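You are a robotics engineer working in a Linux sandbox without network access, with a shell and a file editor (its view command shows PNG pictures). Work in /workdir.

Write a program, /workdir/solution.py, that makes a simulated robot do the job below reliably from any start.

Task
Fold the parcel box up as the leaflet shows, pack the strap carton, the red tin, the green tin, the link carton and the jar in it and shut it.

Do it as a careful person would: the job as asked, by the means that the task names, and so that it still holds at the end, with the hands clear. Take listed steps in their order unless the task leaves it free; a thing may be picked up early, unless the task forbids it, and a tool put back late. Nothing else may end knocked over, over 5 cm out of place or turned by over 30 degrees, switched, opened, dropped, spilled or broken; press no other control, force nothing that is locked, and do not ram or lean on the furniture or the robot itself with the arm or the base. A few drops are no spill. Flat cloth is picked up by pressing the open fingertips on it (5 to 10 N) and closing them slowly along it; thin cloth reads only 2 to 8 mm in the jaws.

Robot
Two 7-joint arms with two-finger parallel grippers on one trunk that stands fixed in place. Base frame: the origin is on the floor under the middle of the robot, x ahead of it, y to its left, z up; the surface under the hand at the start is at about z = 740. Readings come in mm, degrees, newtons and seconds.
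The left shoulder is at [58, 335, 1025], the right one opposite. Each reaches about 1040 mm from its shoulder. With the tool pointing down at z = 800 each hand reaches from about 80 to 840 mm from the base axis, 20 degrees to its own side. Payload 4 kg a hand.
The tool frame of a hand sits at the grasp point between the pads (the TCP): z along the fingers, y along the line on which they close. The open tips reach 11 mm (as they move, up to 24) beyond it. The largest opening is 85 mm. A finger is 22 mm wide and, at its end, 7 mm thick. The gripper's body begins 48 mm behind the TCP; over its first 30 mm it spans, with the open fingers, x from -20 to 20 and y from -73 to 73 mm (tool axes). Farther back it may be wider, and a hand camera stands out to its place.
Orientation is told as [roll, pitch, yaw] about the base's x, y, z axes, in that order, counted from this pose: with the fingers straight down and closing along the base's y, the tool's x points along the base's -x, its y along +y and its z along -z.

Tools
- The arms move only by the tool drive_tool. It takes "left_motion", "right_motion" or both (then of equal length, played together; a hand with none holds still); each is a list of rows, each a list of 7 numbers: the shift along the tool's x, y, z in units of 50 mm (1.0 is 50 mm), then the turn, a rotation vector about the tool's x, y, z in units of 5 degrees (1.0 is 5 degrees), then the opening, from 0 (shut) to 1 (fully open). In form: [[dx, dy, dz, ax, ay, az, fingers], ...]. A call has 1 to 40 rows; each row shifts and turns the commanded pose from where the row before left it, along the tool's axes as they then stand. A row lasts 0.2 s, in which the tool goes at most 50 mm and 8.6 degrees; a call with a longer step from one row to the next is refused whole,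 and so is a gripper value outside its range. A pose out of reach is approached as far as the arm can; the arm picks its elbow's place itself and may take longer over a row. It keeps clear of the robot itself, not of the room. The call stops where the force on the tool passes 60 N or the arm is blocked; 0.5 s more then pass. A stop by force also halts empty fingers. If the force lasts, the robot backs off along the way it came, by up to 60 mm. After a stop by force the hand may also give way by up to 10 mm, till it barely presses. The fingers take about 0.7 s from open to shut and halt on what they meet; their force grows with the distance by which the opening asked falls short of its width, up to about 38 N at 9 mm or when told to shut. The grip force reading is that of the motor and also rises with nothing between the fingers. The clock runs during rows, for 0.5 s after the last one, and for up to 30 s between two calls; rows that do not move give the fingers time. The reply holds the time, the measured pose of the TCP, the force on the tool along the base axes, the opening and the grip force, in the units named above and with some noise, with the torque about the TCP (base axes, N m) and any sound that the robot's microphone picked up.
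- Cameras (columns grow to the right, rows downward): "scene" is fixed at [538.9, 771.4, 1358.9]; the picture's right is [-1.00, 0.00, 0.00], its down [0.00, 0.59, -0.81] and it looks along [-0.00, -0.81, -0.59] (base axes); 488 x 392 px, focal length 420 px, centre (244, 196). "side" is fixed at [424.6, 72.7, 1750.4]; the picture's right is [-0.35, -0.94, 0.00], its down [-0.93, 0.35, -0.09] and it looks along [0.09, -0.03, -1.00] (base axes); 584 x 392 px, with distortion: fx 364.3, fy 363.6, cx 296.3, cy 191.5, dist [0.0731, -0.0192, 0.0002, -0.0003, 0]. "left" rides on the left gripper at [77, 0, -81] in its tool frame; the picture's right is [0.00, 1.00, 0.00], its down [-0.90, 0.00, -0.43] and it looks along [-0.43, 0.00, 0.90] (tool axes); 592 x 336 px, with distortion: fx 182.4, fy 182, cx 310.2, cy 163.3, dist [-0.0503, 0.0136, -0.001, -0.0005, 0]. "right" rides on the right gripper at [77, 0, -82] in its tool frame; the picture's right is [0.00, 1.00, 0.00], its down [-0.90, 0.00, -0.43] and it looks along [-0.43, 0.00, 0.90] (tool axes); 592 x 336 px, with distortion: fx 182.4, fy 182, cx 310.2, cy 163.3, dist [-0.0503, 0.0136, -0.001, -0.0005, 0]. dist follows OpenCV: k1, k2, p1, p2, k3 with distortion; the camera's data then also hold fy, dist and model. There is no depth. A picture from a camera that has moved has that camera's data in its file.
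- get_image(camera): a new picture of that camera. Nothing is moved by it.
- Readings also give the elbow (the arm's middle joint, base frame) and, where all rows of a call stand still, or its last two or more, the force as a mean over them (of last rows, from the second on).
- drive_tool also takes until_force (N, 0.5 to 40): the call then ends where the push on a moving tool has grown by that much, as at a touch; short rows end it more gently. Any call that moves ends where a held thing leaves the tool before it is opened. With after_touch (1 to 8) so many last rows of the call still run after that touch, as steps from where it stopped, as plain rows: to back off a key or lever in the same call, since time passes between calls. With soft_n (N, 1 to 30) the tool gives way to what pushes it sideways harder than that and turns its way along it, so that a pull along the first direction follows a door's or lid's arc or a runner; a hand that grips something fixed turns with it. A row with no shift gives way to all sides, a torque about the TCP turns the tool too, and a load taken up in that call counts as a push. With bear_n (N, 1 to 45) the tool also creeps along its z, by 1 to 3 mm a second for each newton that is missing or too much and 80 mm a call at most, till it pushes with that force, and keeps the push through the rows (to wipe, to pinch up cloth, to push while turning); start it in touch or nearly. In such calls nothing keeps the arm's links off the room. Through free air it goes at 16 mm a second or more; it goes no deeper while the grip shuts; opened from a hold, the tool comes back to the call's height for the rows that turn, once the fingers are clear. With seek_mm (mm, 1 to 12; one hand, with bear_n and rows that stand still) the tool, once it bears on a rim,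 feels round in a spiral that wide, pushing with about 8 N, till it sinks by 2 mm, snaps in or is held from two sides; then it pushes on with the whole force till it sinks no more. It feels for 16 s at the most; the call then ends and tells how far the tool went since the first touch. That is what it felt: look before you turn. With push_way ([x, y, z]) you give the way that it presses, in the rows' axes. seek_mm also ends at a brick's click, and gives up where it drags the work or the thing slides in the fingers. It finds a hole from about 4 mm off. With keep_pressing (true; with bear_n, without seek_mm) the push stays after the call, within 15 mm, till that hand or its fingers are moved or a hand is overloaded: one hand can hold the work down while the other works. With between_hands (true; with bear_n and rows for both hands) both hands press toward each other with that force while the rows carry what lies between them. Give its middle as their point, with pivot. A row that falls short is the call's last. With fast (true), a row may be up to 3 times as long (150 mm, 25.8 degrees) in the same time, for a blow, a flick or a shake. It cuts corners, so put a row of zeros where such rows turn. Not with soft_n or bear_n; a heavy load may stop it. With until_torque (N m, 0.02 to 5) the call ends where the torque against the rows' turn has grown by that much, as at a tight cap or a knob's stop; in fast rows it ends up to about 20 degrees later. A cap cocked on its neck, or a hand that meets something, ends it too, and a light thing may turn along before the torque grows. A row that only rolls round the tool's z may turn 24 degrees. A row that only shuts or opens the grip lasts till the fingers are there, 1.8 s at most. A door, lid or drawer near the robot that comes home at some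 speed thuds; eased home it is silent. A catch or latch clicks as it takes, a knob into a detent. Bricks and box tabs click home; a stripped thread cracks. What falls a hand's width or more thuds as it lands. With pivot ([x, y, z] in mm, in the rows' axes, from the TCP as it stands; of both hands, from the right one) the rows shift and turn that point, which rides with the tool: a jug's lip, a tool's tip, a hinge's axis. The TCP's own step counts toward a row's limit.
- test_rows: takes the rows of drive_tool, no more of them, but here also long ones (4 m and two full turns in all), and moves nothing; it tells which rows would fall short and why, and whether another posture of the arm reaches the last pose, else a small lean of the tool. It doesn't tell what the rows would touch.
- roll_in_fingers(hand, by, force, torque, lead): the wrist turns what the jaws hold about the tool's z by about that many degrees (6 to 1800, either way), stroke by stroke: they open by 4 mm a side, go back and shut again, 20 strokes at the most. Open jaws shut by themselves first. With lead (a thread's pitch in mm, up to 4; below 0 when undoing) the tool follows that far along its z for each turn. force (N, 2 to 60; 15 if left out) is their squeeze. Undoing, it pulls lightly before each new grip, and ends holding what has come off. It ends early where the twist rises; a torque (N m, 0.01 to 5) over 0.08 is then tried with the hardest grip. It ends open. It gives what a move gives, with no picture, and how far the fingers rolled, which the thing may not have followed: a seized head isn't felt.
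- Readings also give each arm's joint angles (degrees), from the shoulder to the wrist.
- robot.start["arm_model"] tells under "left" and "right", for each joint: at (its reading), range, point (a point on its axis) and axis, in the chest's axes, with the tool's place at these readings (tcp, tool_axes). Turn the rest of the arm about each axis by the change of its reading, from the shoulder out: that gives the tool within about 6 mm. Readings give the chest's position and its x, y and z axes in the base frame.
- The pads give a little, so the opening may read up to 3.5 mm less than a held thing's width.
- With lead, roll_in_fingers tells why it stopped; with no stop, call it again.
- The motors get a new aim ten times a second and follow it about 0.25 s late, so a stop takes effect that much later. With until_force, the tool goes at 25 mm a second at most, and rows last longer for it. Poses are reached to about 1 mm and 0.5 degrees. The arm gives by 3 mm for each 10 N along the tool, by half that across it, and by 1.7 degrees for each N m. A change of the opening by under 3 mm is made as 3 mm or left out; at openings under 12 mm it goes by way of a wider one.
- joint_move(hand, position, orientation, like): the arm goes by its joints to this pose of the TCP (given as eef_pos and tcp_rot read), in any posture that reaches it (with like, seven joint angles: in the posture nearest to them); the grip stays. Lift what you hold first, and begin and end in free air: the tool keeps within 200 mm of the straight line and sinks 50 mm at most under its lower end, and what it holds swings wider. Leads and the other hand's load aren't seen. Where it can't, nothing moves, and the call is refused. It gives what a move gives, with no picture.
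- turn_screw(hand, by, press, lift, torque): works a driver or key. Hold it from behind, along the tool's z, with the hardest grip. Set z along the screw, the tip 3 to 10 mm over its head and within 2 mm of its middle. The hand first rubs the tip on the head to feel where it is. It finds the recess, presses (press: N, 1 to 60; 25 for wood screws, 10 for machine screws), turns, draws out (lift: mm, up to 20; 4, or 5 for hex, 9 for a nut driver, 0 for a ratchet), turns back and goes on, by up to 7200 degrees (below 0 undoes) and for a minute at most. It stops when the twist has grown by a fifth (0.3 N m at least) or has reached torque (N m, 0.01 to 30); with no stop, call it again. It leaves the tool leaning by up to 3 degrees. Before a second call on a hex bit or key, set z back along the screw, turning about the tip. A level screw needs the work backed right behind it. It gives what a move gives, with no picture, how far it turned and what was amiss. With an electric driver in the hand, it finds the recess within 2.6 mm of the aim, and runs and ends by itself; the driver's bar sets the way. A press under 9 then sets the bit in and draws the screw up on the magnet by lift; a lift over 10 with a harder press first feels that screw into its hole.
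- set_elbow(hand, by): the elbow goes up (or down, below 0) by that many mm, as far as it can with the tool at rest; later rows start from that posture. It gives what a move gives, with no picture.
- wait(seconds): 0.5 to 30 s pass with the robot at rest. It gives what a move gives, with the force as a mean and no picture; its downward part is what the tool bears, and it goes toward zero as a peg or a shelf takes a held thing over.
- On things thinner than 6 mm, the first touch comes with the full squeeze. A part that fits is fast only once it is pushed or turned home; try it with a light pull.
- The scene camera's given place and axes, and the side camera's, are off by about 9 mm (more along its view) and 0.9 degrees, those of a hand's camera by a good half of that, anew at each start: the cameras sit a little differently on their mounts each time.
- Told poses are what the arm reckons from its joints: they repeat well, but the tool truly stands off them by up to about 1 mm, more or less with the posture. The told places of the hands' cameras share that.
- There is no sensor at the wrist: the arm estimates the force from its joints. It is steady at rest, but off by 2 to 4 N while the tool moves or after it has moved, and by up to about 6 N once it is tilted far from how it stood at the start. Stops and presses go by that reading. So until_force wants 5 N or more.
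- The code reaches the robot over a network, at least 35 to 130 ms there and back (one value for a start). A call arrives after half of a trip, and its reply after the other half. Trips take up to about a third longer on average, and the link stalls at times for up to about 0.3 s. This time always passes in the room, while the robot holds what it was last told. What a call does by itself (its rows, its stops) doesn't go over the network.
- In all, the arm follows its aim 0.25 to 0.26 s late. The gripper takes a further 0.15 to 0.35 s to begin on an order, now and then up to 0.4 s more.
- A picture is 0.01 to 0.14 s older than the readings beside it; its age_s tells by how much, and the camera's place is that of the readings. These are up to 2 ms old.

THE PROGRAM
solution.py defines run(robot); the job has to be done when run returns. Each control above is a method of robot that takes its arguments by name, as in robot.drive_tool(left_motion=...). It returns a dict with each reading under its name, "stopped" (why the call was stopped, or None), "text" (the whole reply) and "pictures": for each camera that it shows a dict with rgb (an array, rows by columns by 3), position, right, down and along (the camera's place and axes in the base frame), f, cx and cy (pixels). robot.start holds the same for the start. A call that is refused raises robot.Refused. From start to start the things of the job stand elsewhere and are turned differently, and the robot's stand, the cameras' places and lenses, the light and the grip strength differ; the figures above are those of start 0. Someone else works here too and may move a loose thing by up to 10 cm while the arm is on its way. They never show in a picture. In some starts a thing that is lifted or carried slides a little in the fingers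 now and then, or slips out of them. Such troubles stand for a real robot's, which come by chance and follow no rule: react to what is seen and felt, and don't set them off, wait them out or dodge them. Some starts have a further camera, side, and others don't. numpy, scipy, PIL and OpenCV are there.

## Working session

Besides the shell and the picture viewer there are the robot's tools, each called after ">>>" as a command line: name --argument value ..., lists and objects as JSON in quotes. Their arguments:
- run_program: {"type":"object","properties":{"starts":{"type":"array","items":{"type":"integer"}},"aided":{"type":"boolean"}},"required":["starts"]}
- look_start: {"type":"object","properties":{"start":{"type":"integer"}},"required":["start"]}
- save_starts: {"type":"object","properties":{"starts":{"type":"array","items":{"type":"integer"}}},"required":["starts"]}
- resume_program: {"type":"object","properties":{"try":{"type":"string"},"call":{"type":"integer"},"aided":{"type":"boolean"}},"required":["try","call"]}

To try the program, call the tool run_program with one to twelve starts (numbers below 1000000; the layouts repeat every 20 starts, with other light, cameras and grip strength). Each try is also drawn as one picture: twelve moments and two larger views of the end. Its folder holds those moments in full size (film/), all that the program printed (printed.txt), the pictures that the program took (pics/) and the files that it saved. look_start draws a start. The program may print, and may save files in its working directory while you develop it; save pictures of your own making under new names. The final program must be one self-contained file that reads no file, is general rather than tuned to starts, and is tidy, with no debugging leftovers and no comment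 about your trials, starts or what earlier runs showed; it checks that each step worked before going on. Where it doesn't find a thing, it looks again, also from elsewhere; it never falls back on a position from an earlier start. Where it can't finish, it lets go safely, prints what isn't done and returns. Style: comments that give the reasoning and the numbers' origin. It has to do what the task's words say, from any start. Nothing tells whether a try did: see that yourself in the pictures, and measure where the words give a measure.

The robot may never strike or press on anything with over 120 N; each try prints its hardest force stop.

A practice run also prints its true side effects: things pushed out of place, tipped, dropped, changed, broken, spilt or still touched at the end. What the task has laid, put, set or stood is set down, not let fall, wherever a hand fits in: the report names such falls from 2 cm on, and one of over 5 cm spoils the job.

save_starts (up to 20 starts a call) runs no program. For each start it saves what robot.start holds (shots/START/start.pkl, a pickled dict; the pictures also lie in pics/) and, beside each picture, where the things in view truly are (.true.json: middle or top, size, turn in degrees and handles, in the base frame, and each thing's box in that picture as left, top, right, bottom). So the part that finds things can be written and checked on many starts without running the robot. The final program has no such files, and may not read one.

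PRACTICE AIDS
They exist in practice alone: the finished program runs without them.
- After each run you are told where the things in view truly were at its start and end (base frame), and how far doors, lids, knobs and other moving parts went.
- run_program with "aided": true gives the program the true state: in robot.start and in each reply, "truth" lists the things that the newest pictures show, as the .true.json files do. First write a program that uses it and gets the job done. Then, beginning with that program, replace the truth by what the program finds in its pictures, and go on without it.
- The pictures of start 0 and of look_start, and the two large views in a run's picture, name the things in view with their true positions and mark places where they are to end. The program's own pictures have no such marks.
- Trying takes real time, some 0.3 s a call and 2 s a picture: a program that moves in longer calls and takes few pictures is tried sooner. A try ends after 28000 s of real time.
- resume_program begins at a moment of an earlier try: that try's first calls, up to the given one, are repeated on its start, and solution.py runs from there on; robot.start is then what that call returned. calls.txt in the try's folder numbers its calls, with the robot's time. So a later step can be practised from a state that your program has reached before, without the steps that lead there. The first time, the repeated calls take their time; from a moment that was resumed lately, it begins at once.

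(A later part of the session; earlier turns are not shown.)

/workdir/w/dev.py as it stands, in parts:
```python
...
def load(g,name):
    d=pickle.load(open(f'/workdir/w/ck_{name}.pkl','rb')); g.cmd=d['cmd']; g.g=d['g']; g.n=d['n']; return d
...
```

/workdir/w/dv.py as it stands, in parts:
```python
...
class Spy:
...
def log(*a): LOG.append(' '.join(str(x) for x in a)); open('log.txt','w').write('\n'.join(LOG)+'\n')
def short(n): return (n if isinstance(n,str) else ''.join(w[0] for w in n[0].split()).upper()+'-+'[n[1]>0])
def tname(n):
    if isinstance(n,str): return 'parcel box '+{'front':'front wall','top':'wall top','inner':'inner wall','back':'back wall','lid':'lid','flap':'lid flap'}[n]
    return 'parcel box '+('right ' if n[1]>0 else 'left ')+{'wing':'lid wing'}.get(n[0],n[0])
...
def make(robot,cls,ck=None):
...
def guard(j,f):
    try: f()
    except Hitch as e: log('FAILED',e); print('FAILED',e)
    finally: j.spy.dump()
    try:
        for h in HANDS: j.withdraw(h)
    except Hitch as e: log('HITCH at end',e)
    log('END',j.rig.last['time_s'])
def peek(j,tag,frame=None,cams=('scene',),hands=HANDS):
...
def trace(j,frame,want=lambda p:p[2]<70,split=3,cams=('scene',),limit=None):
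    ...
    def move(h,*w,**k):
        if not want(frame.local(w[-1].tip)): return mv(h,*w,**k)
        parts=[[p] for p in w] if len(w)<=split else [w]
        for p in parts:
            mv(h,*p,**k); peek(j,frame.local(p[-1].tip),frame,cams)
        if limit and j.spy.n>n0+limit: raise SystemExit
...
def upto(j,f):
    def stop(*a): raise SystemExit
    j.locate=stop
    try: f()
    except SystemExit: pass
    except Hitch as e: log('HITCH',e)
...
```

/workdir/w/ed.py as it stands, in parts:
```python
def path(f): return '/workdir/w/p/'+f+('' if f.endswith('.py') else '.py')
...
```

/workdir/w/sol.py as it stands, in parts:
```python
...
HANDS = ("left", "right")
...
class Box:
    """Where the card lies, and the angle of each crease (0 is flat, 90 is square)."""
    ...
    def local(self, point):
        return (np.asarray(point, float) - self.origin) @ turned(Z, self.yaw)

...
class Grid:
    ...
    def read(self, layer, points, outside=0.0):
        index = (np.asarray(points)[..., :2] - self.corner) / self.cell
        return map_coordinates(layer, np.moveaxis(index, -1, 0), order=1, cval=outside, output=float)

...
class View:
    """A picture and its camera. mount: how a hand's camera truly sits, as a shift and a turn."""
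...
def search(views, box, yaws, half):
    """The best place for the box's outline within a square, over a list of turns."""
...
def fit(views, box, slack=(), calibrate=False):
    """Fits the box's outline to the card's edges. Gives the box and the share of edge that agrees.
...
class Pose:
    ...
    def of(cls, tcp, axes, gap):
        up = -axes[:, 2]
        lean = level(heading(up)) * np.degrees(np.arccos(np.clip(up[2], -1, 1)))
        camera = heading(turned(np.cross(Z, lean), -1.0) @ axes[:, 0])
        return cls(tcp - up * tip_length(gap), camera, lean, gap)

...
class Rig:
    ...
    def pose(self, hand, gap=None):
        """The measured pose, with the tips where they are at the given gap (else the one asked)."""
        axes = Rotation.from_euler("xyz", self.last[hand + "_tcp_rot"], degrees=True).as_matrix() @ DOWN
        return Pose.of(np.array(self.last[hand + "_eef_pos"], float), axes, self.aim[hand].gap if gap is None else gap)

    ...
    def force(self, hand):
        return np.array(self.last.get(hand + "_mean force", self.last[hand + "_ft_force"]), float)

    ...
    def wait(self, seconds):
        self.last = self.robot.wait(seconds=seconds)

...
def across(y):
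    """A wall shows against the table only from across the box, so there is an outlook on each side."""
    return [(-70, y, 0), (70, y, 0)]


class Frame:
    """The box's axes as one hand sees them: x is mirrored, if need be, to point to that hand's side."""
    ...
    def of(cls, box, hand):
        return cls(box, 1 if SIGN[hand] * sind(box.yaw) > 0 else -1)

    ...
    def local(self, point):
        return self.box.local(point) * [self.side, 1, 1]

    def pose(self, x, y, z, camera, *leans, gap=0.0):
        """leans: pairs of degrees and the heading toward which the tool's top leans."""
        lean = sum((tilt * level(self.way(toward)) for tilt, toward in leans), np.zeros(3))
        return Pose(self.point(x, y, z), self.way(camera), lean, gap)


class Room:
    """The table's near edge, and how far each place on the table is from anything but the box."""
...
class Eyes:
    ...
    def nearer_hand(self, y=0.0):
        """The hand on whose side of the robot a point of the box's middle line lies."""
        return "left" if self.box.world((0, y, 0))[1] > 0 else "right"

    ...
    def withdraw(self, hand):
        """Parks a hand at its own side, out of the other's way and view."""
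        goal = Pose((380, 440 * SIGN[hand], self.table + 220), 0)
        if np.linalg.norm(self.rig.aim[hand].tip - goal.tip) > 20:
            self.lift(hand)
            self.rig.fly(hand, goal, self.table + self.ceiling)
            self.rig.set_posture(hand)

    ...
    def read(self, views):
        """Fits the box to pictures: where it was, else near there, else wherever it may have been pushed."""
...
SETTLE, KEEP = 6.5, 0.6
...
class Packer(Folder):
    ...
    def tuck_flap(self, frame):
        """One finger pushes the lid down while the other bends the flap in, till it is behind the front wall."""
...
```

View /workdir/w/a.png

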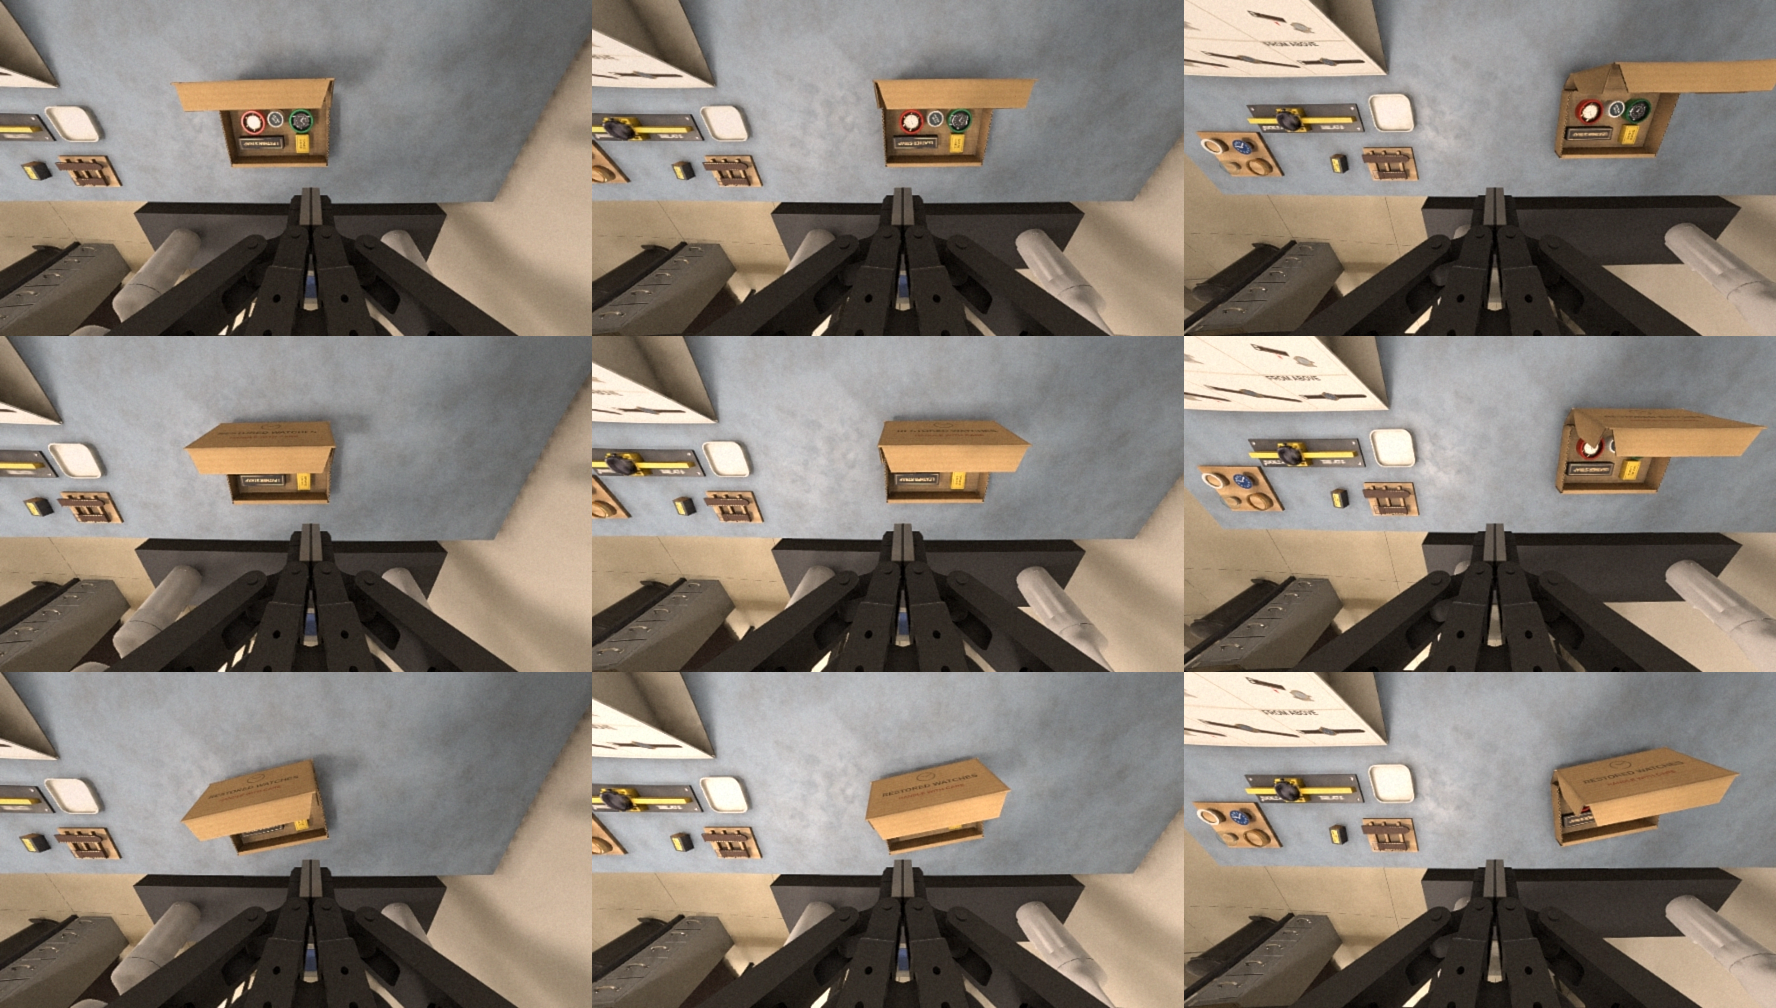

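```bash
cd /workdir/w; cat /workdir/runs/095_start50/pics/523_left.json; cat > rb.py <<'E'
"rebuild a job's mounts and box from the pictures of an unaided run"
import sys,glob,json,numpy as np
from PIL import Image
sys.path.insert(0,'/workdir/w')
from sol import *
def pic(f):
    d=json.load(open(f[:-4]+'.json')); d['rgb']=np.array(Image.open(f).convert('RGB')); return d
def rebuild(j,run,box0,box,nums,doubts):
    fs=[f for f in sorted(glob.glob(f'/workdir/runs/{run}/pics/*.png')) if '/000_' not in f]
    hand=lambda f:f[:-4].split('_')[-1]
    views=[View(pic(f),740.,j.mounts[hand(f)]) for f in fs[:8]]
    b,s=fit(views,search(views,box0,np.arange(-6,7,2),40),calibrate=True); j.room=Room(views,b)
    j.box=box; j.doubts=doubts; j.ceiling=215.
    views=[View(pic(f),740.,j.mounts[hand(f)],j.room.edge) for f in fs if int(f.split('/')[-1][:3]) in nums]
    j.box,s2=j.read(views); print(s,s2,j.box.origin,j.box.yaw,j.box.angles)
FOLDED={**{(n,s):89.5 for n in('side','front ear','back ear') for s in(-1,1)},('wing',1):91,('wing',-1):91,'front':90,'flap':66,'back':54,'lid':38}
if __name__=='__main__':
    class J(Eyes): pass
    j=J(None)
    rebuild(j,'095_start50',Box((355,38,740),-120),Box((410,10,740),-90,FOLDED),(523,525,527),dict(back=(24,96),lid=(-9,99)))
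E
python3 rb.py
```

```text
{"position": [521.5, -68.8, 1145.3], "right": [0.0006, -1.0, -0.0041], "down": [-0.902, -0.0023, 0.4318], "along": [-0.4318, 0.0034, -0.902], "f": 182.4, "cx": 310.2, "cy": 163.3, "fy": 182.0, "dist": [-0.0503, 0.0136, -0.001, -0.0005, 0], "model": "radial", "age_s": 0.069}0.999043062200957 1.0 [412.33371726   4.19374928 740.        ] -89.08619668690979 {('side', -1): np.float64(91.6140765086412), ('side', 1): np.float64(90.93334853785555), ('front ear', -1): np.float64(89.5), ('front ear', 1): np.float64(89.5), ('back ear', -1): np.float64(89.5), ('back ear', 1): np.float64(89.5), ('wing', 1): np.float64(92.96454007962126), ('wing', -1): np.float64(91.41060537138893), 'front': np.float64(88.91186100939667), 'flap': np.float64(67.6007327687083), 'back': np.float64(48.54578023017369), 'lid': np.float64(37.47782510834325)}
```

```bash
cd /workdir/w; cat > /workdir/solution.py <<'F'
import sys; sys.path.insert(0,'/workdir/w')
from dv import *
import dv, rb
def run(robot):
    j=make(robot,Packer)
    rb.rebuild(j,'095_start50',Box((355,38,740),-120),Box((410,10,740),-90,rb.FOLDED),(523,525,527),dict(back=(24,96),lid=(-9,99)))
    for h in HANDS: j.rig.aim[h]=j.rig.pose(h,0)
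    j.outlooks = across(20) + [(250, 0, 0)]
    fr=Frame.of(j.box,j.nearer_hand())
    HIDE[:]=['back ear','front ear']
    peek(j,'before',fr,('scene','side','left'))
    trace(j,fr,want=lambda p:abs(p[0])<20 and p[2]<170,split=10,cams=('scene','side',fr.hand))
    guard(j,lambda:upto(j,lambda:j.tuck_flap(fr)))
F
```

```text
(no output)
```

>>> resume_program --try "095_start50" --call 473 --aided true

```text
start 50: the program ran to its end; ended at 1165 s after 101 calls; force stops 0; side effects: none; picture: runs/096_start50/film.png
truly, at the start (base frame, mm): parcel box middle [355.0, 38.0, 741.0], turned -120.0 degrees; strap carton middle [539.0, 252.0, 749.0], turned -106.0 degrees; parcel box inside top [356.0, 37.0, 743.0], turned -120.0 degrees; red tin middle [262.0, 233.0, 752.0], turned 27.0 degrees; green tin middle [445.0, -305.0, 752.0], turned 179.0 degrees; link carton middle [365.0, -318.0, 749.0], turned 174.0 degrees; jar middle [378.0, -204.0, 754.0], turned -26.0 degrees; parcel box left back ear middle [496.0, 104.0, 741.0], turned to 0.0 degrees (shut 90.0, open 0.0); parcel box left side middle [419.0, 149.0, 741.0], turned to 0.0 degrees (shut 90.0, open 0.0); parcel box left lid wing middle [569.0, 51.0, 741.0], turned to 0.0 degrees (shut 90.0, open 0.0); parcel box back wall middle [433.0, -7.0, 741.0], turned to -0.0 degrees (shut 90.0, open 0.0); parcel box left front ear middle [338.0, 195.0, 741.0], turned to -0.0 degrees (shut 90.0, open 0.0); parcel box right lid wing middle [451.0, -154.0, 741.0], turned to 0.0 degrees (shut 90.0, open 0.0); parcel box lid middle [507.0, -50.0, 741.0], turned to -0.0 degrees (shut 90.0, open 0.0); parcel box lid flap middle [577.0, -90.0, 741.0], turned to 0.0 degrees (shut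 90.0, open 0.0); parcel box front wall middle [276.0, 84.0, 741.0], turned to -0.0 degrees (shut 90.0, open 0.0)
truly, at the end (base frame, mm): parcel box middle [412.0, 5.0, 741.0], turned -89.0 degrees; strap carton middle [388.0, 45.0, 752.0], turned 91.0 degrees; parcel box inside top [414.0, 5.0, 743.0], turned -89.0 degrees; red tin middle [436.0, 55.0, 755.0], turned 58.0 degrees; green tin middle [439.0, -46.0, 755.0], turned 180.0 degrees; link carton middle [387.0, -48.0, 752.0], turned -179.0 degrees; jar middle [443.0, 6.0, 757.0], turned 35.0 degrees; tail strap middle [327.0, 511.0, 759.0], turned -90.0 degrees; dish middle [430.0, 475.0, 747.0], turned -90.0 degrees; strap rest middle [305.0, 510.0, 748.0], turned -90.0 degrees; watch leaflet middle [604.0, 680.0, 873.0], turned -90.0 degrees; parcel box left lid wing middle [472.0, 108.0, 836.0], turned to 91.7 degrees (shut 90.0, open 0.0); parcel box right lid wing middle [475.0, -95.0, 836.0], turned to 92.3 degrees (shut 90.0, open 0.0); parcel box left side middle [410.0, 112.0, 763.0], turned to 89.7 degrees (shut 90.0, open 0.0); parcel box right side middle [413.0, -102.0, 763.0], turned to 89.2 degrees (shut 90.0, open 0.0); parcel box left back ear middle [478.0, 88.0, 763.0], turned to 86.7 degrees (shut 90.0, open 0.0)
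truly, parts that move: parcel box left back ear turns from 90 (shut) to 0 (open) degrees: 0 at the start, -48.6 to 142.7 on the way, 86.7 at the end; parcel box left side turns from 90 (shut) to 0 (open) degrees: 0 at the start, 0 to 151.8 on the way, 89.7 at the end; parcel box left lid wing turns from 90 (shut) to 0 (open) degrees: 0 at the start, 0 to 158 on the way, 91.7 at the end; parcel box back wall turns from 90 (shut) to 0 (open) degrees: -0 at the start, -0.2 to 90.6 on the way, 52.2 at the end; parcel box left front ear turns from 90 (shut) to 0 (open) degrees: -0 at the start, -48.7 to 142.6 on the way, 89.5 at the end; parcel box right lid wing turns from 90 (shut) to 0 (open) degrees: 0 at the start, 0 to 159.1 on the way, 92.3 at the end; parcel box lid turns from 90 (shut) to 0 (open) degrees: -0 at the start, -0.2 to 88.6 on the way, 53.3 at the end; parcel box lid flap turns from 90 (shut) to 0 (open) degrees: 0 at the start, 0 to 123.6 on the way, 72.5 at the end
0.999043062200957 1.0 [412.3   4.2 740. ] -89.08619668690979 {('side', -1): np.float64(91.6140765086412), ('side', 1): np.float64(90.93334853785555), ('front ear', -1): np.float64(89.5), ('front ear', 1): np.float64(89.5), ('back ear', -1): np.float64(89.5), ('back ear', 1): np.float64(89.5), ('wing', 1): np.float64(92.96454007962126), ('wing', -1): np.float64(91.41060537138893), 'front': np.float64(88.91186100939667), 'flap': np.float64(67.6007327687083), 'back': np.float64(48.54578023017369), 'lid': np.float64(37.47782510834325)}
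```

```bash
cd /workdir/runs; cat $(ls -d 0* | tail -1)/log.txt | sed 's/front=[0-9]* top=[0-9]* inner=[0-9]*//' | cut -c1-260
```

```text
  pic-1 n0 share 1.00 box [412.3   4.2] -89.1 err [ 0.2 -1.3] 0.1 flap=68(72) back=49 lid=37(35)
  before n3 | [ 0.2 -1.3  1. ] 0.1 t0 top=90 inner=89 lid=35 flap=72 S-=90 W-=93 W+=94
  [ -0.  108.7 144.4] n12 r[-109.4  -60.7   42.9] F[-3.  -2.3 23.9] | [-0.8 -1.3  2. ] 0.1 t0  lid=35 flap=72 W-=93 S+=89 W+=94
  [ -0.   32.7 152. ] n16 r[-109.3  -60.6   42.9] F[-2.9 -1.9 23.7] | [-0.8 -1.3  2. ] 0.1 t0  lid=38 flap=72 W-=93 S+=90 W+=94
  [ -0.  -20.7 142.4] n20 r[-109.3  -60.5   42.9] F[-2.9 -2.  23.3] | [-0.8 -1.3  2. ] 0.1 t0  lid=44 flap=72 W-=93 S+=90 W+=94
  [  0.  -37.4 124.5] n24 l[ -0.3 -36.7 124.1] F[ 1.5  1.  -0.3] g85.2 r[-109.3  -60.4   42.9] F[-2.8 -1.9 23.3] | [-0.8 -1.3  1. ] 0.1 t0  lid=51 flap=72 W-=93 S+=90 W+=94
  [  0.  -40.1 105.2] n28 l[  0.3 -38.9 105.7] F[-0.7  1.1  0.8] g85.2 r[-109.3  -60.3   42.9] F[-2.9 -1.8 23.3] | [-0.8 -1.3  1. ] 0.1 t0  lid=56 flap=72 W-=93 S+=90 W+=94
  [  0.  -38.7  86.8] n32 l[ -0.2 -37.   87.6] F[ 1.1 -1.2  1.3] g85.2 r[-109.3  -59.9   43.1] F[-2.8 -1.8 23.9] | [-0.8 -1.3  1. ] 0.1 t0  back=88 lid=59 flap=72 S-=90 W-=93 S+=90 W+=94
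  [  0.  -34.3  73.6] n36 l[ -0.1 -33.   74.4] F[ 1.1 -1.6  2.9] g85.2 r[-109.3  -59.9   43. ] F[-2.6 -1.6 22.8] | [-0.8 -1.3  1. ] 0.1 t0 front=89 top=90 back=91 lid=63 flap=72 S-=90 W-=93 S+=90 W+=94
  [  0.  -31.5  72. ] n40 l[  0.1 -30.2  72.2] F[0.6 1.1 0.8] g76.0 r[-109.2  -59.8   43. ] F[-2.6 -1.5 23.2] | [-0.8 -1.3  1. ] 0.1 t0 front=89 top=90 back=91 lid=66 flap=78 S-=90 W-=93 S+=90 W+=94
  [ -0.  -26.5  72. ] n44 l[ -0.  -26.1  73. ] F[1.6 0.2 1.7] g65.6 r[-109.2  -59.7   43. ] F[-2.5 -1.4 23.1] | [-0.8 -1.3  1. ] 0.1 t0 front=89 top=90 back=90 lid=66 flap=93 S-=90 W-=93 S+=90 W+=94
  [  0.  -21.5  72. ] n48 l[  0.  -19.2  73.8] F[ 0.4 -1.   1.7] g57.2 r[-109.2  -59.6   43. ] F[-2.5 -1.3 23.1] | [-0.8 -1.3  1. ] 0.1 t0 front=89 top=90 back=88 lid=68 flap=115 S-=90 W-=93 S+=90 W+=94
  [  0.  -21.5  66. ] n52 l[ -0.1 -18.4  69.8] F[ 1.  -0.7  6.6] g57.6 r[-109.2  -59.5   43. ] F[-2.5 -1.1 23. ] | [-0.8 -1.3  1. ] 0.1 t0 front=89 top=90 back=84 lid=74 flap=113 S-=90 W-=93 S+=90 W+=94
  [  0.  -21.5  60. ] n56 l[ -0.3 -19.9  65.6] F[ 2.9 -4.2 12.4] g59.2 r[-109.2  -59.5   43. ] F[-2.5 -0.9 22.8] | [-0.8 -1.3  1. ] 0.1 t0 front=89 top=90 back=85 lid=77 flap=111 S-=90 W-=92 S+=90 W+=93
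  [ -0.  -26.5  72. ] n60 l[ -0.  -25.2  72.3] F[ 1.2 -0.3  1.1] g63.6 r[-109.2  -59.4   43. ] F[-2.5 -1.1 23. ] | [-0.8 -1.3  1. ] 0.1 t0 front=89 top=90 back=86 lid=73 flap=87 S-=90 W-=92 S+=90 W+=93
  [  0. -19.  72.] n64 l[ -0.4 -19.1  73.9] F[ 0.4 -3.7  4.5] g52.8 r[-109.2  -59.3   43. ] F[-2.4 -0.8 22.8] | [-0.8 -1.3  1. ] 0.1 t0 front=89 top=90 back=84 lid=73 flap=115 S-=90 W-=92 S+=90 W+=93
  [  0. -19.  66.] n68 l[ -0.3 -19.1  71.4] F[ 2.6 -6.8 11.7] g53.6 r[-109.1  -59.6   42.8] F[-2.3 -0.5 22.6] | [-0.8 -1.3  1. ] 0.1 t0  back=84 lid=74 flap=114 S-=90 W-=92 S+=90 W+=93
  [  0. -19.  60.] n72 l[ -0.5 -18.8  67.8] F[ 3.7 -7.9 15.5] g56.0 r[-109.1  -59.4   42.8] F[-2.3 -0.2 22.4] | [-0.8 -0.3  1. ] 0.1 t0  back=84 lid=76 flap=114 S-=90 W-=92 S+=90 W+=92
  [  0.  -25.5  55. ] n76 l[ -0.3 -24.4  56.1] F[ 1.7 -2.5  3.6] g64.0 r[-109.1  -59.3   42.8] F[-2.3 -0.3 22.7] | [-0.8 -0.3  1. ] 0.1 t0  back=86 lid=85 flap=91 S-=90 W-=92 S+=90 W+=92
  [  0.  -31.5  53. ] n80 l[ -0.1 -28.8  54.3] F[1.6 1.4 1. ] g76.0 r[-109.1  -59.3   42.8] F[-2.3 -0.4 22.8] | [-0.8 -0.3  1. ] 0.1 t0  back=87 lid=85 flap=92 S-=90 W-=92 S+=90 W+=92
  [ -0.  -34.5  53. ] n84 l[ -0.2 -32.8  53.4] F[0.7 0.6 1.4] g81.6 r[-109.1  -59.3   42.8] F[-2.3 -0.5 23. ] | [-0.8 -0.3  1. ] 0.1 t0  back=88 lid=85 flap=92 S-=90 W-=92 S+=90 W+=92
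  [ -0.  -34.5  42. ] n88 l[ -0.7 -29.6  46.7] F[3.8 2.2 8.6] g84.4 r[-109.1  -59.3   42.8] F[-2.4 -0.1 22.7] | [-0.8 -0.3  1. ] 0.1 t0  back=88 lid=89 flap=90 S-=90 W-=92 S+=90 W+=92
  [ -0.  -34.5  60. ] n93 l[ -0.2 -32.8  59.6] F[ 2.9 -1.  -1. ] g81.2 r[-109.4  -59.4   42.8] F[-3.  -0.5 23. ] | [-0.8 -0.3  2. ] 0.1 t0  back=88 lid=89 flap=90 S-=90 W-=92 S+=89 W+=92
  [ -0.  -34.5 160. ] n97 r[-109.3  -59.3   42.8] F[-2.7 -0.4 22.7] | [-0.8 -0.3  2. ] 0.1 t0  lid=53 flap=72 W-=92 S+=89 W+=92
END 1165.4
```

```bash
cd /workdir/w; cat > x50.py <<'F'
import sys; sys.path.insert(0,'/workdir/w')
from dv import *
import dv, rb
def setup(robot):
    j=make(robot,Packer)
    j.box=Box((412.33,4.19,740),-89.086,{**rb.FOLDED,'back':48.5,'lid':37.5,'flap':67.6}); j.ceiling=215.
    for h in HANDS: j.rig.aim[h]=j.rig.pose(h,0)
    fr=Frame.of(j.box,j.nearer_hand())
    HIDE[:]=['back ear','front ear','side']
    return j,fr
class Stop(Exception): pass
def till_wait(j,fr):
    w=j.rig.wait
    def st(s): raise Stop
    j.rig.wait=st
    try: j.tuck_flap(fr)
    except Stop: pass
    j.rig.wait=w
def fine(j,tag,fr):
    T={}
    for c in ('scene','side',fr.hand): T.update({t['name']:t for t in j.spy.get_image(camera=c).get('truth',[])})
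    log(tag,f"t={j.rig.last['time_s']:.1f} n{j.spy.n}",fr.local(j.rig.pose(fr.hand).tip),j.rig.force(fr.hand),*[f"{short(n)}={T[tname(n)]['now']:.1f}" for n in ('back','lid','flap',('wing',1),('wing',-1),'front','inner') if tname(n) in T])
F
cat > /workdir/solution.py <<'F'
import sys; sys.path.insert(0,'/workdir/w')
from x50 import *
def run(robot):
    j,fr=setup(robot); till_wait(j,fr)
    span=lambda f,b,z: fr.pose(0,(f+b)/2,z,0,gap=b-f)
    fine(j,'pushed',fr); j.rig.wait(SETTLE); fine(j,'set',fr)
    for z in (50,55,60,70,80):
        j.rig.move(fr.hand,span(-75,6,z),step=8); fine(j,z,fr)
        for k in range(2): j.rig.wait(1); fine(j,'  ',fr)
F
```

```text
(no output)
```

>>> resume_program --try "095_start50" --call 473 --aided true

```text
start 50: the program ran to its end; ended at 1163 s after 86 calls; force stops 0; side effects: post roll is still touched; post lid is still touched; post right side is still touched; picture: runs/097_start50/film.png
truly, at the start (base frame, mm): parcel box middle [355.0, 38.0, 741.0], turned -120.0 degrees; strap carton middle [539.0, 252.0, 749.0], turned -106.0 degrees; parcel box inside top [356.0, 37.0, 743.0], turned -120.0 degrees; red tin middle [262.0, 233.0, 752.0], turned 27.0 degrees; green tin middle [445.0, -305.0, 752.0], turned 179.0 degrees; link carton middle [365.0, -318.0, 749.0], turned 174.0 degrees; jar middle [378.0, -204.0, 754.0], turned -26.0 degrees; parcel box left back ear middle [496.0, 104.0, 741.0], turned to 0.0 degrees (shut 90.0, open 0.0); parcel box left side middle [419.0, 149.0, 741.0], turned to 0.0 degrees (shut 90.0, open 0.0); parcel box left lid wing middle [569.0, 51.0, 741.0], turned to 0.0 degrees (shut 90.0, open 0.0); parcel box back wall middle [433.0, -7.0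, 741.0], turned to -0.0 degrees (shut 90.0, open 0.0); parcel box left front ear middle [338.0, 195.0, 741.0], turned to -0.0 degrees (shut 90.0, open 0.0); parcel box right lid wing middle [451.0, -154.0, 741.0], turned to 0.0 degrees (shut 90.0, open 0.0); parcel box lid middle [507.0, -50.0, 741.0], turned to -0.0 degrees (shut 90.0, open 0.0); parcel box lid flap middle [577.0, -90.0, 741.0], turned to 0.0 degrees (shut 90.0, open 0.0); parcel box front wall middle [276.0, 84.0, 741.0], turned to -0.0 degrees (shut 90.0, open 0.0)
truly, at the end (base frame, mm): parcel box middle [412.0, 5.0, 742.0], turned -89.0 degrees; parcel box wall top middle [346.0, 4.0, 785.0], turned to 90.5 degrees (shut 90.0, open 0.0); parcel box lid middle [420.0, 5.0, 788.0], turned to 89.7 degrees (shut 90.0, open 0.0); parcel box lid flap middle [354.0, 4.0, 775.0], turned to 88.8 degrees (shut 90.0, open 0.0); parcel box right lid wing middle [417.0, -96.0, 772.0], turned to 92.3 degrees (shut 90.0, open 0.0); parcel box right side middle [413.0, -101.0, 763.0], turned to 89.3 degrees (shut 90.0, open 0.0); parcel box inner wall middle [350.0, 4.0, 763.0], turned to 88.6 degrees (shut 90.0, open 0.0); parcel box front wall middle [343.0, 4.0, 763.0], turned to 89.3 degrees (shut 90.0, open 0.0); parcel box left lid wing middle [414.0, 107.0, 773.0], turned to 91.7 degrees (shut 90.0, open 0.0); parcel box back wall middle [482.0, 6.0, 763.0], turned to 86.7 degrees (shut 90.0, open 0.0); parcel box left side middle [411.0, 112.0, 763.0], turned to 89.7 degrees (shut 90.0, open 0.0); parcel box left back ear middle [477.0, 88.0, 763.0], turned to 89.3 degrees (shut 90.0, open 0.0); box leaflet middle [821.0, 39.0, 873.0], turned -92.0 degrees
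truly, parts that move: parcel box left back ear turns from 90 (shut) to 0 (open) degrees: 0 at the start, 0 to 89.3 on the way, 89.3 at the end; parcel box left side turns from 90 (shut) to 0 (open) degrees: 0 at the start, 0 to 89.8 on the way, 89.7 at the end; parcel box left lid wing turns from 90 (shut) to 0 (open) degrees: 0 at the start, 0 to 93 on the way, 91.7 at the end; parcel box back wall turns from 90 (shut) to 0 (open) degrees: -0 at the start, -0 to 90.6 on the way, 86.7 at the end; parcel box left front ear turns from 90 (shut) to 0 (open) degrees: -0 at the start, -0 to 89.5 on the way, 89.5 at the end; parcel box right lid wing turns from 90 (shut) to 0 (open) degrees: 0 at the start, 0 to 93.7 on the way, 92.3 at the end; parcel box lid turns from 90 (shut) to 0 (open) degrees: -0 at the start, -0 to 89.9 on the way, 89.7 at the end; parcel box lid flap turns from 90 (shut) to 0 (open) degrees: 0 at the start, 0 to 114.6 on the way, 88.8 at the end
```

```bash
cd /workdir/runs; cat $(ls -d 0* | tail -1)/log.txt | cut -c1-260
```

```text
pushed t=1134.0 n22 [ -0.  -30.4  46.3] [3.  0.5 8.2] back=86.9 lid=89.7 flap=88.9 W+=92.4 W-=91.8 front=89.3 inner=88.6
set t=1141.3 n26 [ -0.1 -30.4  45.9] [3.1 0.7 8.6] back=87.0 lid=89.8 flap=88.9 W+=92.3 W-=91.8 front=89.3 inner=88.6
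50 t=1142.3 n30 [ -0.1 -33.6  49.5] [0.5 0.9 0.3] back=86.9 lid=89.8 flap=88.9 W+=92.3 W-=91.8 front=89.3 inner=88.6
   t=1144.0 n34 [  0.  -33.5  49.6] [0.3 1.  0.3] back=86.9 lid=89.8 flap=88.9 W+=92.3 W-=91.8 front=89.3 inner=88.6
   t=1145.7 n38 [  0.  -33.5  49.6] [0.3 1.  0.3] back=86.9 lid=89.9 flap=88.8 W+=92.3 W-=91.8 front=89.3 inner=88.6
55 t=1146.6 n42 [ -0.4 -34.   55. ] [-0.1  0.6  0. ] back=86.9 lid=89.9 flap=88.8 W+=92.3 W-=91.8 front=89.3 inner=88.6
   t=1148.3 n46 [ -0.1 -33.9  54.8] [-0.1  0.7 -0.1] back=86.9 lid=89.9 flap=88.8 W+=92.3 W-=91.8 front=89.3 inner=88.6
   t=1150.0 n50 [ -0.1 -33.8  54.8] [-0.1  0.7 -0.1] back=86.8 lid=89.9 flap=88.8 W+=92.3 W-=91.8 front=89.3 inner=88.6
60 t=1150.9 n54 [ -0.5 -32.8  60.2] [ 0.5  0.7 -0.4] back=86.8 lid=89.9 flap=88.8 W+=92.3 W-=91.8 front=89.3 inner=88.6
   t=1152.6 n58 [ -0.1 -33.5  59.6] [ 0.4  0.5 -0.2] back=86.8 lid=89.9 flap=88.8 W+=92.3 W-=91.8 front=89.3 inner=88.6
   t=1154.3 n62 [ -0.1 -33.5  59.6] [ 0.4  0.5 -0.3] back=86.8 lid=89.9 flap=88.8 W+=92.3 W-=91.8 front=89.3 inner=88.6
70 t=1155.3 n66 [  0.  -33.9  70.1] [-1.2  0.5 -1.6] back=86.8 lid=89.8 flap=88.8 W+=92.3 W-=91.8 front=89.3 inner=88.6
   t=1157.0 n70 [  0.2 -33.9  69.7] [-1.3  0.6 -1.6] back=86.7 lid=89.8 flap=88.8 W+=92.3 W-=91.8 front=89.3 inner=88.6
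   t=1158.7 n74 [  0.2 -33.9  69.7] [-1.2  0.6 -1.6] back=86.7 lid=89.8 flap=88.8 W+=92.3 W-=91.8 front=89.3 inner=88.6
80 t=1159.8 n78 [  0.1 -34.1  80. ] [-0.4  1.1 -0.2] back=86.7 lid=89.8 flap=88.8 W+=92.3 W-=91.8 front=89.3 inner=88.6
   t=1161.5 n82 [  0.1 -33.9  79.8] [-0.4  1.2 -0.2] back=86.7 lid=89.8 flap=88.8 W+=92.3 W-=91.7 front=89.3 inner=88.6
   t=1163.2 n86 [  0.1 -33.9  79.8] [-0.4  1.1 -0.2] back=86.7 lid=89.7 flap=88.8 W+=92.3 W-=91.7 front=89.3 inner=88.6
```

```bash
cd /workdir/w; cat > /workdir/solution.py <<'F'
import sys; sys.path.insert(0,'/workdir/w')
from x50 import *
def run(robot):
    j,fr=setup(robot); till_wait(j,fr)
    span=lambda f,b,z: fr.pose(0,(f+b)/2,z,0,gap=b-f)
    j.rig.wait(SETTLE); fine(j,'set',fr)
    j.rig.move(fr.hand,span(-75,6,60),span(-75,6,160),step=8); fine(j,160,fr)
    for k in (1,2,5,10,20,30,30): j.rig.wait(k); fine(j,'  ',fr)
    j.withdraw(fr.other); fine(j,'other off',fr)
    for k in (1,5,30): j.rig.wait(k); fine(j,'  ',fr)
F
```

```text
(no output)
```

>>> resume_program --try "095_start50" --call 473 --aided true

```text
start 50: the program ran to its end; ended at 1293 s after 72 calls; force stops 0; side effects: none; picture: runs/098_start50/film.png
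truly, at the start (base frame, mm): parcel box middle [355.0, 38.0, 741.0], turned -120.0 degrees; strap carton middle [539.0, 252.0, 749.0], turned -106.0 degrees; parcel box inside top [356.0, 37.0, 743.0], turned -120.0 degrees; red tin middle [262.0, 233.0, 752.0], turned 27.0 degrees; green tin middle [445.0, -305.0, 752.0], turned 179.0 degrees; link carton middle [365.0, -318.0, 749.0], turned 174.0 degrees; jar middle [378.0, -204.0, 754.0], turned -26.0 degrees; parcel box left back ear middle [496.0, 104.0, 741.0], turned to 0.0 degrees (shut 90.0, open 0.0); parcel box left side middle [419.0, 149.0, 741.0], turned to 0.0 degrees (shut 90.0, open 0.0); parcel box left lid wing middle [569.0, 51.0, 741.0], turned to 0.0 degrees (shut 90.0, open 0.0); parcel box back wall middle [433.0, -7.0, 741.0], turned to -0.0 degrees (shut 90.0, open 0.0); parcel box left front ear middle [338.0, 195.0, 741.0], turned to -0.0 degrees (shut 90.0, open 0.0); parcel box right lid wing middle [451.0, -154.0, 741.0], turned to 0.0 degrees (shut 90.0, open 0.0); parcel box lid middle [507.0, -50.0, 741.0], turned to -0.0 degrees (shut 90.0, open 0.0); parcel box lid flap middle [577.0, -90.0, 741.0], turned to 0.0 degrees (shut 90.0, open 0.0); parcel box front wall middle [276.0, 84.0, 741.0], turned to -0.0 degrees (shut 90.0, open 0.0)
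truly, at the end (base frame, mm): parcel box middle [412.0, 6.0, 741.0], turned -89.0 degrees; strap carton middle [387.0, 46.0, 752.0], turned 91.0 degrees; parcel box lid flap middle [355.0, 5.0, 793.0], turned to 90.9 degrees (shut 90.0, open 0.0); parcel box lid middle [421.0, 6.0, 797.0], turned to 82.6 degrees (shut 90.0, open 0.0); parcel box wall top middle [345.0, 5.0, 785.0], turned to 90.4 degrees (shut 90.0, open 0.0); parcel box inner wall middle [349.0, 5.0, 763.0], turned to 88.7 degrees (shut 90.0, open 0.0); parcel box front wall middle [342.0, 5.0, 763.0], turned to 89.3 degrees (shut 90.0, open 0.0); parcel box right lid wing middle [417.0, -95.0, 782.0], turned to 92.3 degrees (shut 90.0, open 0.0); parcel box left lid wing middle [413.0, 108.0, 782.0], turned to 91.7 degrees (shut 90.0, open 0.0); parcel box back wall middle [482.0, 7.0, 763.0], turned to 85.9 degrees (shut 90.0, open 0.0); parcel box right side middle [413.0, -101.0, 763.0], turned to 89.1 degrees (shut 90.0, open 0.0); parcel box left side middle [410.0, 113.0, 763.0], turned to 89.6 degrees (shut 90.0, open 0.0); box leaflet middle [821.0, 39.0, 873.0], turned -92.0 degrees
truly, parts that move: parcel box left back ear turns from 90 (shut) to 0 (open) degrees: 0 at the start, 0 to 86.5 on the way, 86.5 at the end; parcel box left side turns from 90 (shut) to 0 (open) degrees: 0 at the start, 0 to 89.8 on the way, 89.6 at the end; parcel box left lid wing turns from 90 (shut) to 0 (open) degrees: 0 at the start, 0 to 93 on the way, 91.7 at the end; parcel box back wall turns from 90 (shut) to 0 (open) degrees: -0 at the start, -0 to 90.6 on the way, 85.9 at the end; parcel box left front ear turns from 90 (shut) to 0 (open) degrees: -0 at the start, -0 to -0 on the way, -0 at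 the end; parcel box right lid wing turns from 90 (shut) to 0 (open) degrees: 0 at the start, 0 to 93.7 on the way, 92.3 at the end; parcel box lid turns from 90 (shut) to 0 (open) degrees: -0 at the start, -0 to 89.2 on the way, 82.6 at the end; parcel box lid flap turns from 90 (shut) to 0 (open) degrees: 0 at the start, 0 to 115.7 on the way, 90.9 at the end
```

```bash
cd /workdir/runs; cat $(ls -d 0* | tail -1)/log.txt | cut -c1-260
```

```text
set t=1142.8 n23 [ -0.2 -31.1  46.1] [3.1 1.9 8.8] back=88.0 lid=89.2 flap=89.9 W+=92.3 W-=91.8 front=89.3 inner=88.6
160 t=1146.6 n27 [ -0.1 -33.8 160.5] [ 0.1  0.8 -0.2] lid=89.2 flap=89.9 W+=92.3 W-=91.8 front=89.3 inner=88.6
   t=1148.3 n31 [  0.2 -33.6 160.2] [ 0.   1.1 -0.3] lid=89.2 flap=89.9 W+=92.3 W-=91.8 front=89.3 inner=88.6
   t=1151.0 n35 [  0.2 -33.6 160.2] [ 0.   1.1 -0.3] lid=89.2 flap=89.9 W+=92.3 W-=91.8 front=89.3 inner=88.6
   t=1156.7 n39 [  0.2 -33.6 160.2] [-0.   1.1 -0.3] lid=84.9 flap=90.7 W+=92.3 W-=91.8 front=89.3 inner=88.6
   t=1167.4 n43 [  0.2 -33.6 160.2] [-0.1  1.1 -0.3] lid=84.7 flap=90.8 W+=92.3 W-=91.7 front=89.3 inner=88.6
   t=1188.0 n47 [  0.2 -33.6 160.2] [-0.1  1.1 -0.3] lid=84.2 flap=90.8 W+=92.3 W-=91.7 front=89.3 inner=88.6
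   t=1218.7 n51 [  0.2 -33.6 160.2] [-0.2  1.2 -0.3] lid=83.4 flap=90.9 W+=92.3 W-=91.7 front=89.3 inner=88.7
   t=1249.4 n55 [  0.2 -33.6 160.2] [-0.1  1.2 -0.4] lid=82.6 flap=90.9 W+=92.3 W-=91.7 front=89.3 inner=88.7
other off t=1254.6 n60 [  0.1 -33.4 160.1] [-0.2  0.9 -0.2] back=85.9 lid=82.6 flap=90.9 W+=92.3 W-=91.7 front=89.3 inner=88.7
   t=1256.3 n64 [  0.2 -33.4 160.1] [-0.2  0.9 -0.2] back=85.9 lid=82.6 flap=90.9 W+=92.3 W-=91.7 front=89.3 inner=88.7
   t=1262.0 n68 [  0.2 -33.4 160.1] [-0.2  1.  -0.2] back=85.9 lid=82.6 flap=90.9 W+=92.3 W-=91.7 front=89.3 inner=88.7
   t=1292.7 n72 [  0.2 -33.4 160.1] [-0.2  0.9 -0.2] back=85.9 lid=82.6 flap=90.9 W+=92.3 W-=91.7 front=89.3 inner=88.7
```

```bash
cd /workdir/w; cat > /workdir/solution.py <<'F'
import sys; sys.path.insert(0,'/workdir/w')
from x50 import *
def run(robot):
    j,fr=setup(robot); till_wait(j,fr)
    span=lambda f,b,z: fr.pose(0,(f+b)/2,z,0,gap=b-f)
    j.rig.wait(SETTLE); fine(j,'set',fr)
    j.rig.move(fr.hand,span(-75,6,56),span(-125,-44,60),step=8); fine(j,'front',fr)
    for z in (54,51,48,45,42):
        j.rig.move(fr.hand,span(-125,-44,z),step=3,still=2); fine(j,z,fr)
    j.rig.wait(SETTLE); fine(j,'set',fr)
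    j.rig.move(fr.hand,span(-125,-44,60),span(-125,-44,160),step=8); fine(j,160,fr)
    j.withdraw(fr.other); fine(j,'other off',fr)
    for k in (2,5,10,20,30,30,30,30): j.rig.wait(k); fine(j,'  ',fr)
F
cd /workdir/runs; grep -h "flap=" 08[67]*/log.txt | grep -v "lid=" | sed 's/.*\(flap=[^ ]*\).*/\1/' | tr '\n' ' '; echo; grep -H "flap=" 09[0-3]*/log.txt | grep pic | cut -c1-200
```

```text
flap=68(69) flap=71(72) flap=69(70) flap=68(70) flap=72(73) flap=71(72) flap=0(0) flap=0(0) flap=69(70) flap=25(22) flap=65(68) flap=70(70) flap=63(66) flap=74(76) flap=69(70) flap=64(66) flap=59(63) 
090_start47/log.txt:  pic20 n556 share 1.00 box [544.7   3.6] 90.4 err [0.4 0.7] -0.4 BE+=83(89) flap=70 back=87 lid=91(95)
090_start47/log.txt:  pic22 n565 share 1.00 box [544.8   3.7] 90.3 err [0.3 0.7] -0.3 BE+=83(89) flap=71 back=87 lid=90(95)
091_start47/log.txt:  pic3 n531 share 1.00 box [546.    4.1] 90.8 err [0.9 1. ] 0.2 BE+=83(89) flap=69 back=86 lid=93(95)
092_start47/log.txt:  pic25 n567 share 1.00 box [538.5   0.3] 95.1 err [-0.3  0.5] -0.1 W-=100(94) flap=56(50) back=55 lid=47(51)
092_start47/log.txt:  pic49 n626 share 1.00 box [542.4   1.6] 95.2 err [0.5 1.4] -0.2 BE+=83(89) W+=99(90) flap=68 back=85 lid=94(95)
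092_start47/log.txt:  pic52 n637 share 1.00 box [542.6   1.7] 95.2 err [0.5 1.6] -0.2 BE+=83(89) W+=99(90) flap=68 back=85 lid=94(95)
093_start47/log.txt:  pic24 n564 share 1.00 box [546.1   2.7] 90.7 err [0.3 1.1] 0.3 BE+=83(89) flap=69(85) back=86 lid=93(95)
093_start47/log.txt:  pic27 n575 share 1.00 box [546.3   2.8] 90.7 err [0.2 1.3] 0.3 BE+=83(89) flap=68(85) back=85 lid=94(95)
```

>>> resume_program --try "095_start50" --call 473 --aided true

```text
start 50: the program ran to its end; ended at 1332 s after 92 calls; force stops 0; side effects: none; picture: runs/099_start50/film.png
truly, at the start (base frame, mm): parcel box middle [355.0, 38.0, 741.0], turned -120.0 degrees; strap carton middle [539.0, 252.0, 749.0], turned -106.0 degrees; parcel box inside top [356.0, 37.0, 743.0], turned -120.0 degrees; red tin middle [262.0, 233.0, 752.0], turned 27.0 degrees; green tin middle [445.0, -305.0, 752.0], turned 179.0 degrees; link carton middle [365.0, -318.0, 749.0], turned 174.0 degrees; jar middle [378.0, -204.0, 754.0], turned -26.0 degrees; parcel box left back ear middle [496.0, 104.0, 741.0], turned to 0.0 degrees (shut 90.0, open 0.0); parcel box left side middle [419.0, 149.0, 741.0], turned to 0.0 degrees (shut 90.0, open 0.0); parcel box left lid wing middle [569.0, 51.0, 741.0], turned to 0.0 degrees (shut 90.0, open 0.0); parcel box back wall middle [433.0, -7.0, 741.0], turned to -0.0 degrees (shut 90.0, open 0.0); parcel box left front ear middle [338.0, 195.0, 741.0], turned to -0.0 degrees (shut 90.0, open 0.0); parcel box right lid wing middle [451.0, -154.0, 741.0], turned to 0.0 degrees (shut 90.0, open 0.0); parcel box lid middle [507.0, -50.0, 741.0], turned to -0.0 degrees (shut 90.0, open 0.0); parcel box lid flap middle [577.0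, -90.0, 741.0], turned to 0.0 degrees (shut 90.0, open 0.0); parcel box front wall middle [276.0, 84.0, 741.0], turned to -0.0 degrees (shut 90.0, open 0.0)
truly, at the end (base frame, mm): parcel box middle [411.0, 5.0, 741.0], turned -89.0 degrees; parcel box inside top [413.0, 5.0, 743.0], turned -89.0 degrees; parcel box wall top middle [345.0, 4.0, 785.0], turned to 90.4 degrees (shut 90.0, open 0.0); parcel box lid flap middle [354.0, 4.0, 766.0], turned to 86.1 degrees (shut 90.0, open 0.0); parcel box front wall middle [342.0, 4.0, 763.0], turned to 89.3 degrees (shut 90.0, open 0.0); parcel box inner wall middle [349.0, 4.0, 763.0], turned to 88.6 degrees (shut 90.0, open 0.0); parcel box lid middle [419.0, 5.0, 784.0], turned to 93.3 degrees (shut 90.0, open 0.0); parcel box right lid wing middle [417.0, -96.0, 768.0], turned to 92.3 degrees (shut 90.0, open 0.0); parcel box left lid wing middle [415.0, 107.0, 768.0], turned to 91.7 degrees (shut 90.0, open 0.0); parcel box right side middle [413.0, -102.0, 763.0], turned to 89.5 degrees (shut 90.0, open 0.0); parcel box left side middle [410.0, 112.0, 763.0], turned to 89.7 degrees (shut 90.0, open 0.0); parcel box back wall middle [482.0, 6.0, 763.0], turned to 87.1 degrees (shut 90.0, open 0.0); parcel box left back ear middle [476.0, 88.0, 763.0], turned to 89.3 degrees (shut 90.0, open 0.0)
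truly, parts that move: parcel box left back ear turns from 90 (shut) to 0 (open) degrees: 0 at the start, 0 to 89.3 on the way, 89.3 at the end; parcel box left side turns from 90 (shut) to 0 (open) degrees: 0 at the start, 0 to 89.8 on the way, 89.7 at the end; parcel box left lid wing turns from 90 (shut) to 0 (open) degrees: 0 at the start, 0 to 93 on the way, 91.7 at the end; parcel box back wall turns from 90 (shut) to 0 (open) degrees: -0 at the start, -0 to 90.6 on the way, 87.1 at the end; parcel box left front ear turns from 90 (shut) to 0 (open) degrees: -0 at the start, -0 to 89.5 on the way, 89.5 at the end; parcel box right lid wing turns from 90 (shut) to 0 (open) degrees: 0 at the start, 0 to 93.7 on the way, 92.3 at the end; parcel box lid turns from 90 (shut) to 0 (open) degrees: -0 at the start, -0 to 93.6 on the way, 93.3 at the end; parcel box lid flap turns from 90 (shut) to 0 (open) degrees: 0 at the start, 0 to 115.7 on the way, 86.1 at the end
```

```bash
cd /workdir/runs; cat $(ls -d 0* | tail -1)/log.txt | cut -c1-260
```

```text
set t=1142.8 n23 [ -0.2 -31.1  46.1] [3.1 1.9 8.8] back=88.0 lid=89.2 flap=89.9 W+=92.3 W-=91.8 front=89.3 inner=88.6
front t=1145.4 n27 [  0.  -82.9  60. ] [-1.2  0.1 -0.4] lid=89.2 flap=89.9 W+=92.3 W-=91.8 front=89.3 inner=88.6
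54 t=1147.1 n31 [ -0.2 -83.6  54.4] [0.2 1.3 0.2] lid=89.2 flap=89.9 W+=92.3 front=89.3 inner=88.6
51 t=1148.5 n35 [ -0.5 -83.9  52. ] [-1.4  1.6  2.6] lid=89.2 flap=89.8 W+=92.3 front=89.3 inner=88.6
48 t=1150.0 n39 [ -0.7 -82.1  50.1] [-0.4  1.1  4.7] lid=89.3 flap=89.7 W+=92.3 front=89.3 inner=88.6
45 t=1151.5 n43 [ -0.7 -80.4  48.7] [1.3 1.8 7.2] lid=89.5 flap=89.6 W+=92.3 W-=91.8 front=89.3 inner=88.6
42 t=1153.0 n47 [ -0.7 -80.4  46.5] [2.7 2.3 7.3] lid=90.0 flap=89.5 W+=92.3 W-=91.8 front=89.3 inner=88.6
set t=1160.2 n51 [ -0.3 -83.8  42.1] [2.2 1.9 6.6] lid=93.6 flap=86.2 W+=92.3 front=89.3 inner=88.6
160 t=1164.1 n55 [ -0.1 -83.1 160.7] [-0.9  0.3 -0.7] back=87.1 lid=93.4 flap=86.1 W+=92.3 front=89.3 inner=88.6
other off t=1169.3 n60 [  0.  -83.3 160.1] [-1.1 -0.5 -1.3] lid=93.3 flap=86.1 W+=92.3 W-=91.7 front=89.3 inner=88.6
   t=1172.0 n64 [  0.1 -83.3 160.1] [-1.1 -0.5 -1.3] lid=93.3 flap=86.1 W+=92.3 W-=91.7 front=89.3 inner=88.6
   t=1177.7 n68 [  0.1 -83.3 160.1] [-1.1 -0.5 -1.3] lid=93.3 flap=86.1 W+=92.3 W-=91.7 front=89.3 inner=88.6
   t=1188.4 n72 [  0.1 -83.3 160.1] [-1.1 -0.5 -1.2] lid=93.3 flap=86.1 W+=92.3 W-=91.7 front=89.3 inner=88.6
   t=1209.0 n76 [  0.1 -83.3 160.1] [-1.1 -0.4 -1.2] lid=93.3 flap=86.1 W+=92.3 W-=91.7 front=89.3 inner=88.6
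   t=1239.7 n80 [  0.1 -83.3 160.1] [-1.1 -0.4 -1.3] lid=93.3 flap=86.1 W+=92.3 W-=91.7 front=89.3 inner=88.6
   t=1270.4 n84 [  0.1 -83.3 160.1] [-1.1 -0.3 -1.2] lid=93.3 flap=86.1 W+=92.3 W-=91.7 front=89.3 inner=88.6
   t=1301.1 n88 [  0.1 -83.3 160.1] [-1.1 -0.4 -1.2] lid=93.3 flap=86.1 W+=92.3 W-=91.7 front=89.3 inner=88.6
   t=1331.8 n92 [  0.1 -83.3 160.1] [-1.  -0.4 -1.1] lid=93.3 flap=86.1 W+=92.3 W-=91.7 front=89.3 inner=88.6
```

```bash
cd /workdir/w; cat > /workdir/solution.py <<'F'
import sys; sys.path.insert(0,'/workdir/w')
from dv import *
import dv, rb
def run(robot):
    j=make(robot,Packer)
    rb.rebuild(j,'095_start50',Box((355,38,740),-120),Box((412.3,4.2,740),-89.1,{**rb.FOLDED,'flap':67.6,'back':88,'lid':90}),(555,557,559),dict(back=(24,96),lid=(-9,99),flap=(30,120)))
    for h in HANDS: j.rig.aim[h]=j.rig.pose(h,0)
    j.outlooks = across(20) + [(250, 0, 0)]
    fr=Frame.of(j.box,j.nearer_hand())
    HIDE[:]=['back ear','front ear','side']
    peek(j,'before',fr,('scene','side','left'))
    trace(j,fr,want=lambda p:abs(p[0])<20 and p[2]<170,split=10,cams=('scene','side',fr.hand))
    guard(j,lambda:upto(j,lambda:j.tuck_flap(fr)))
F
```

```text
(no output)
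```

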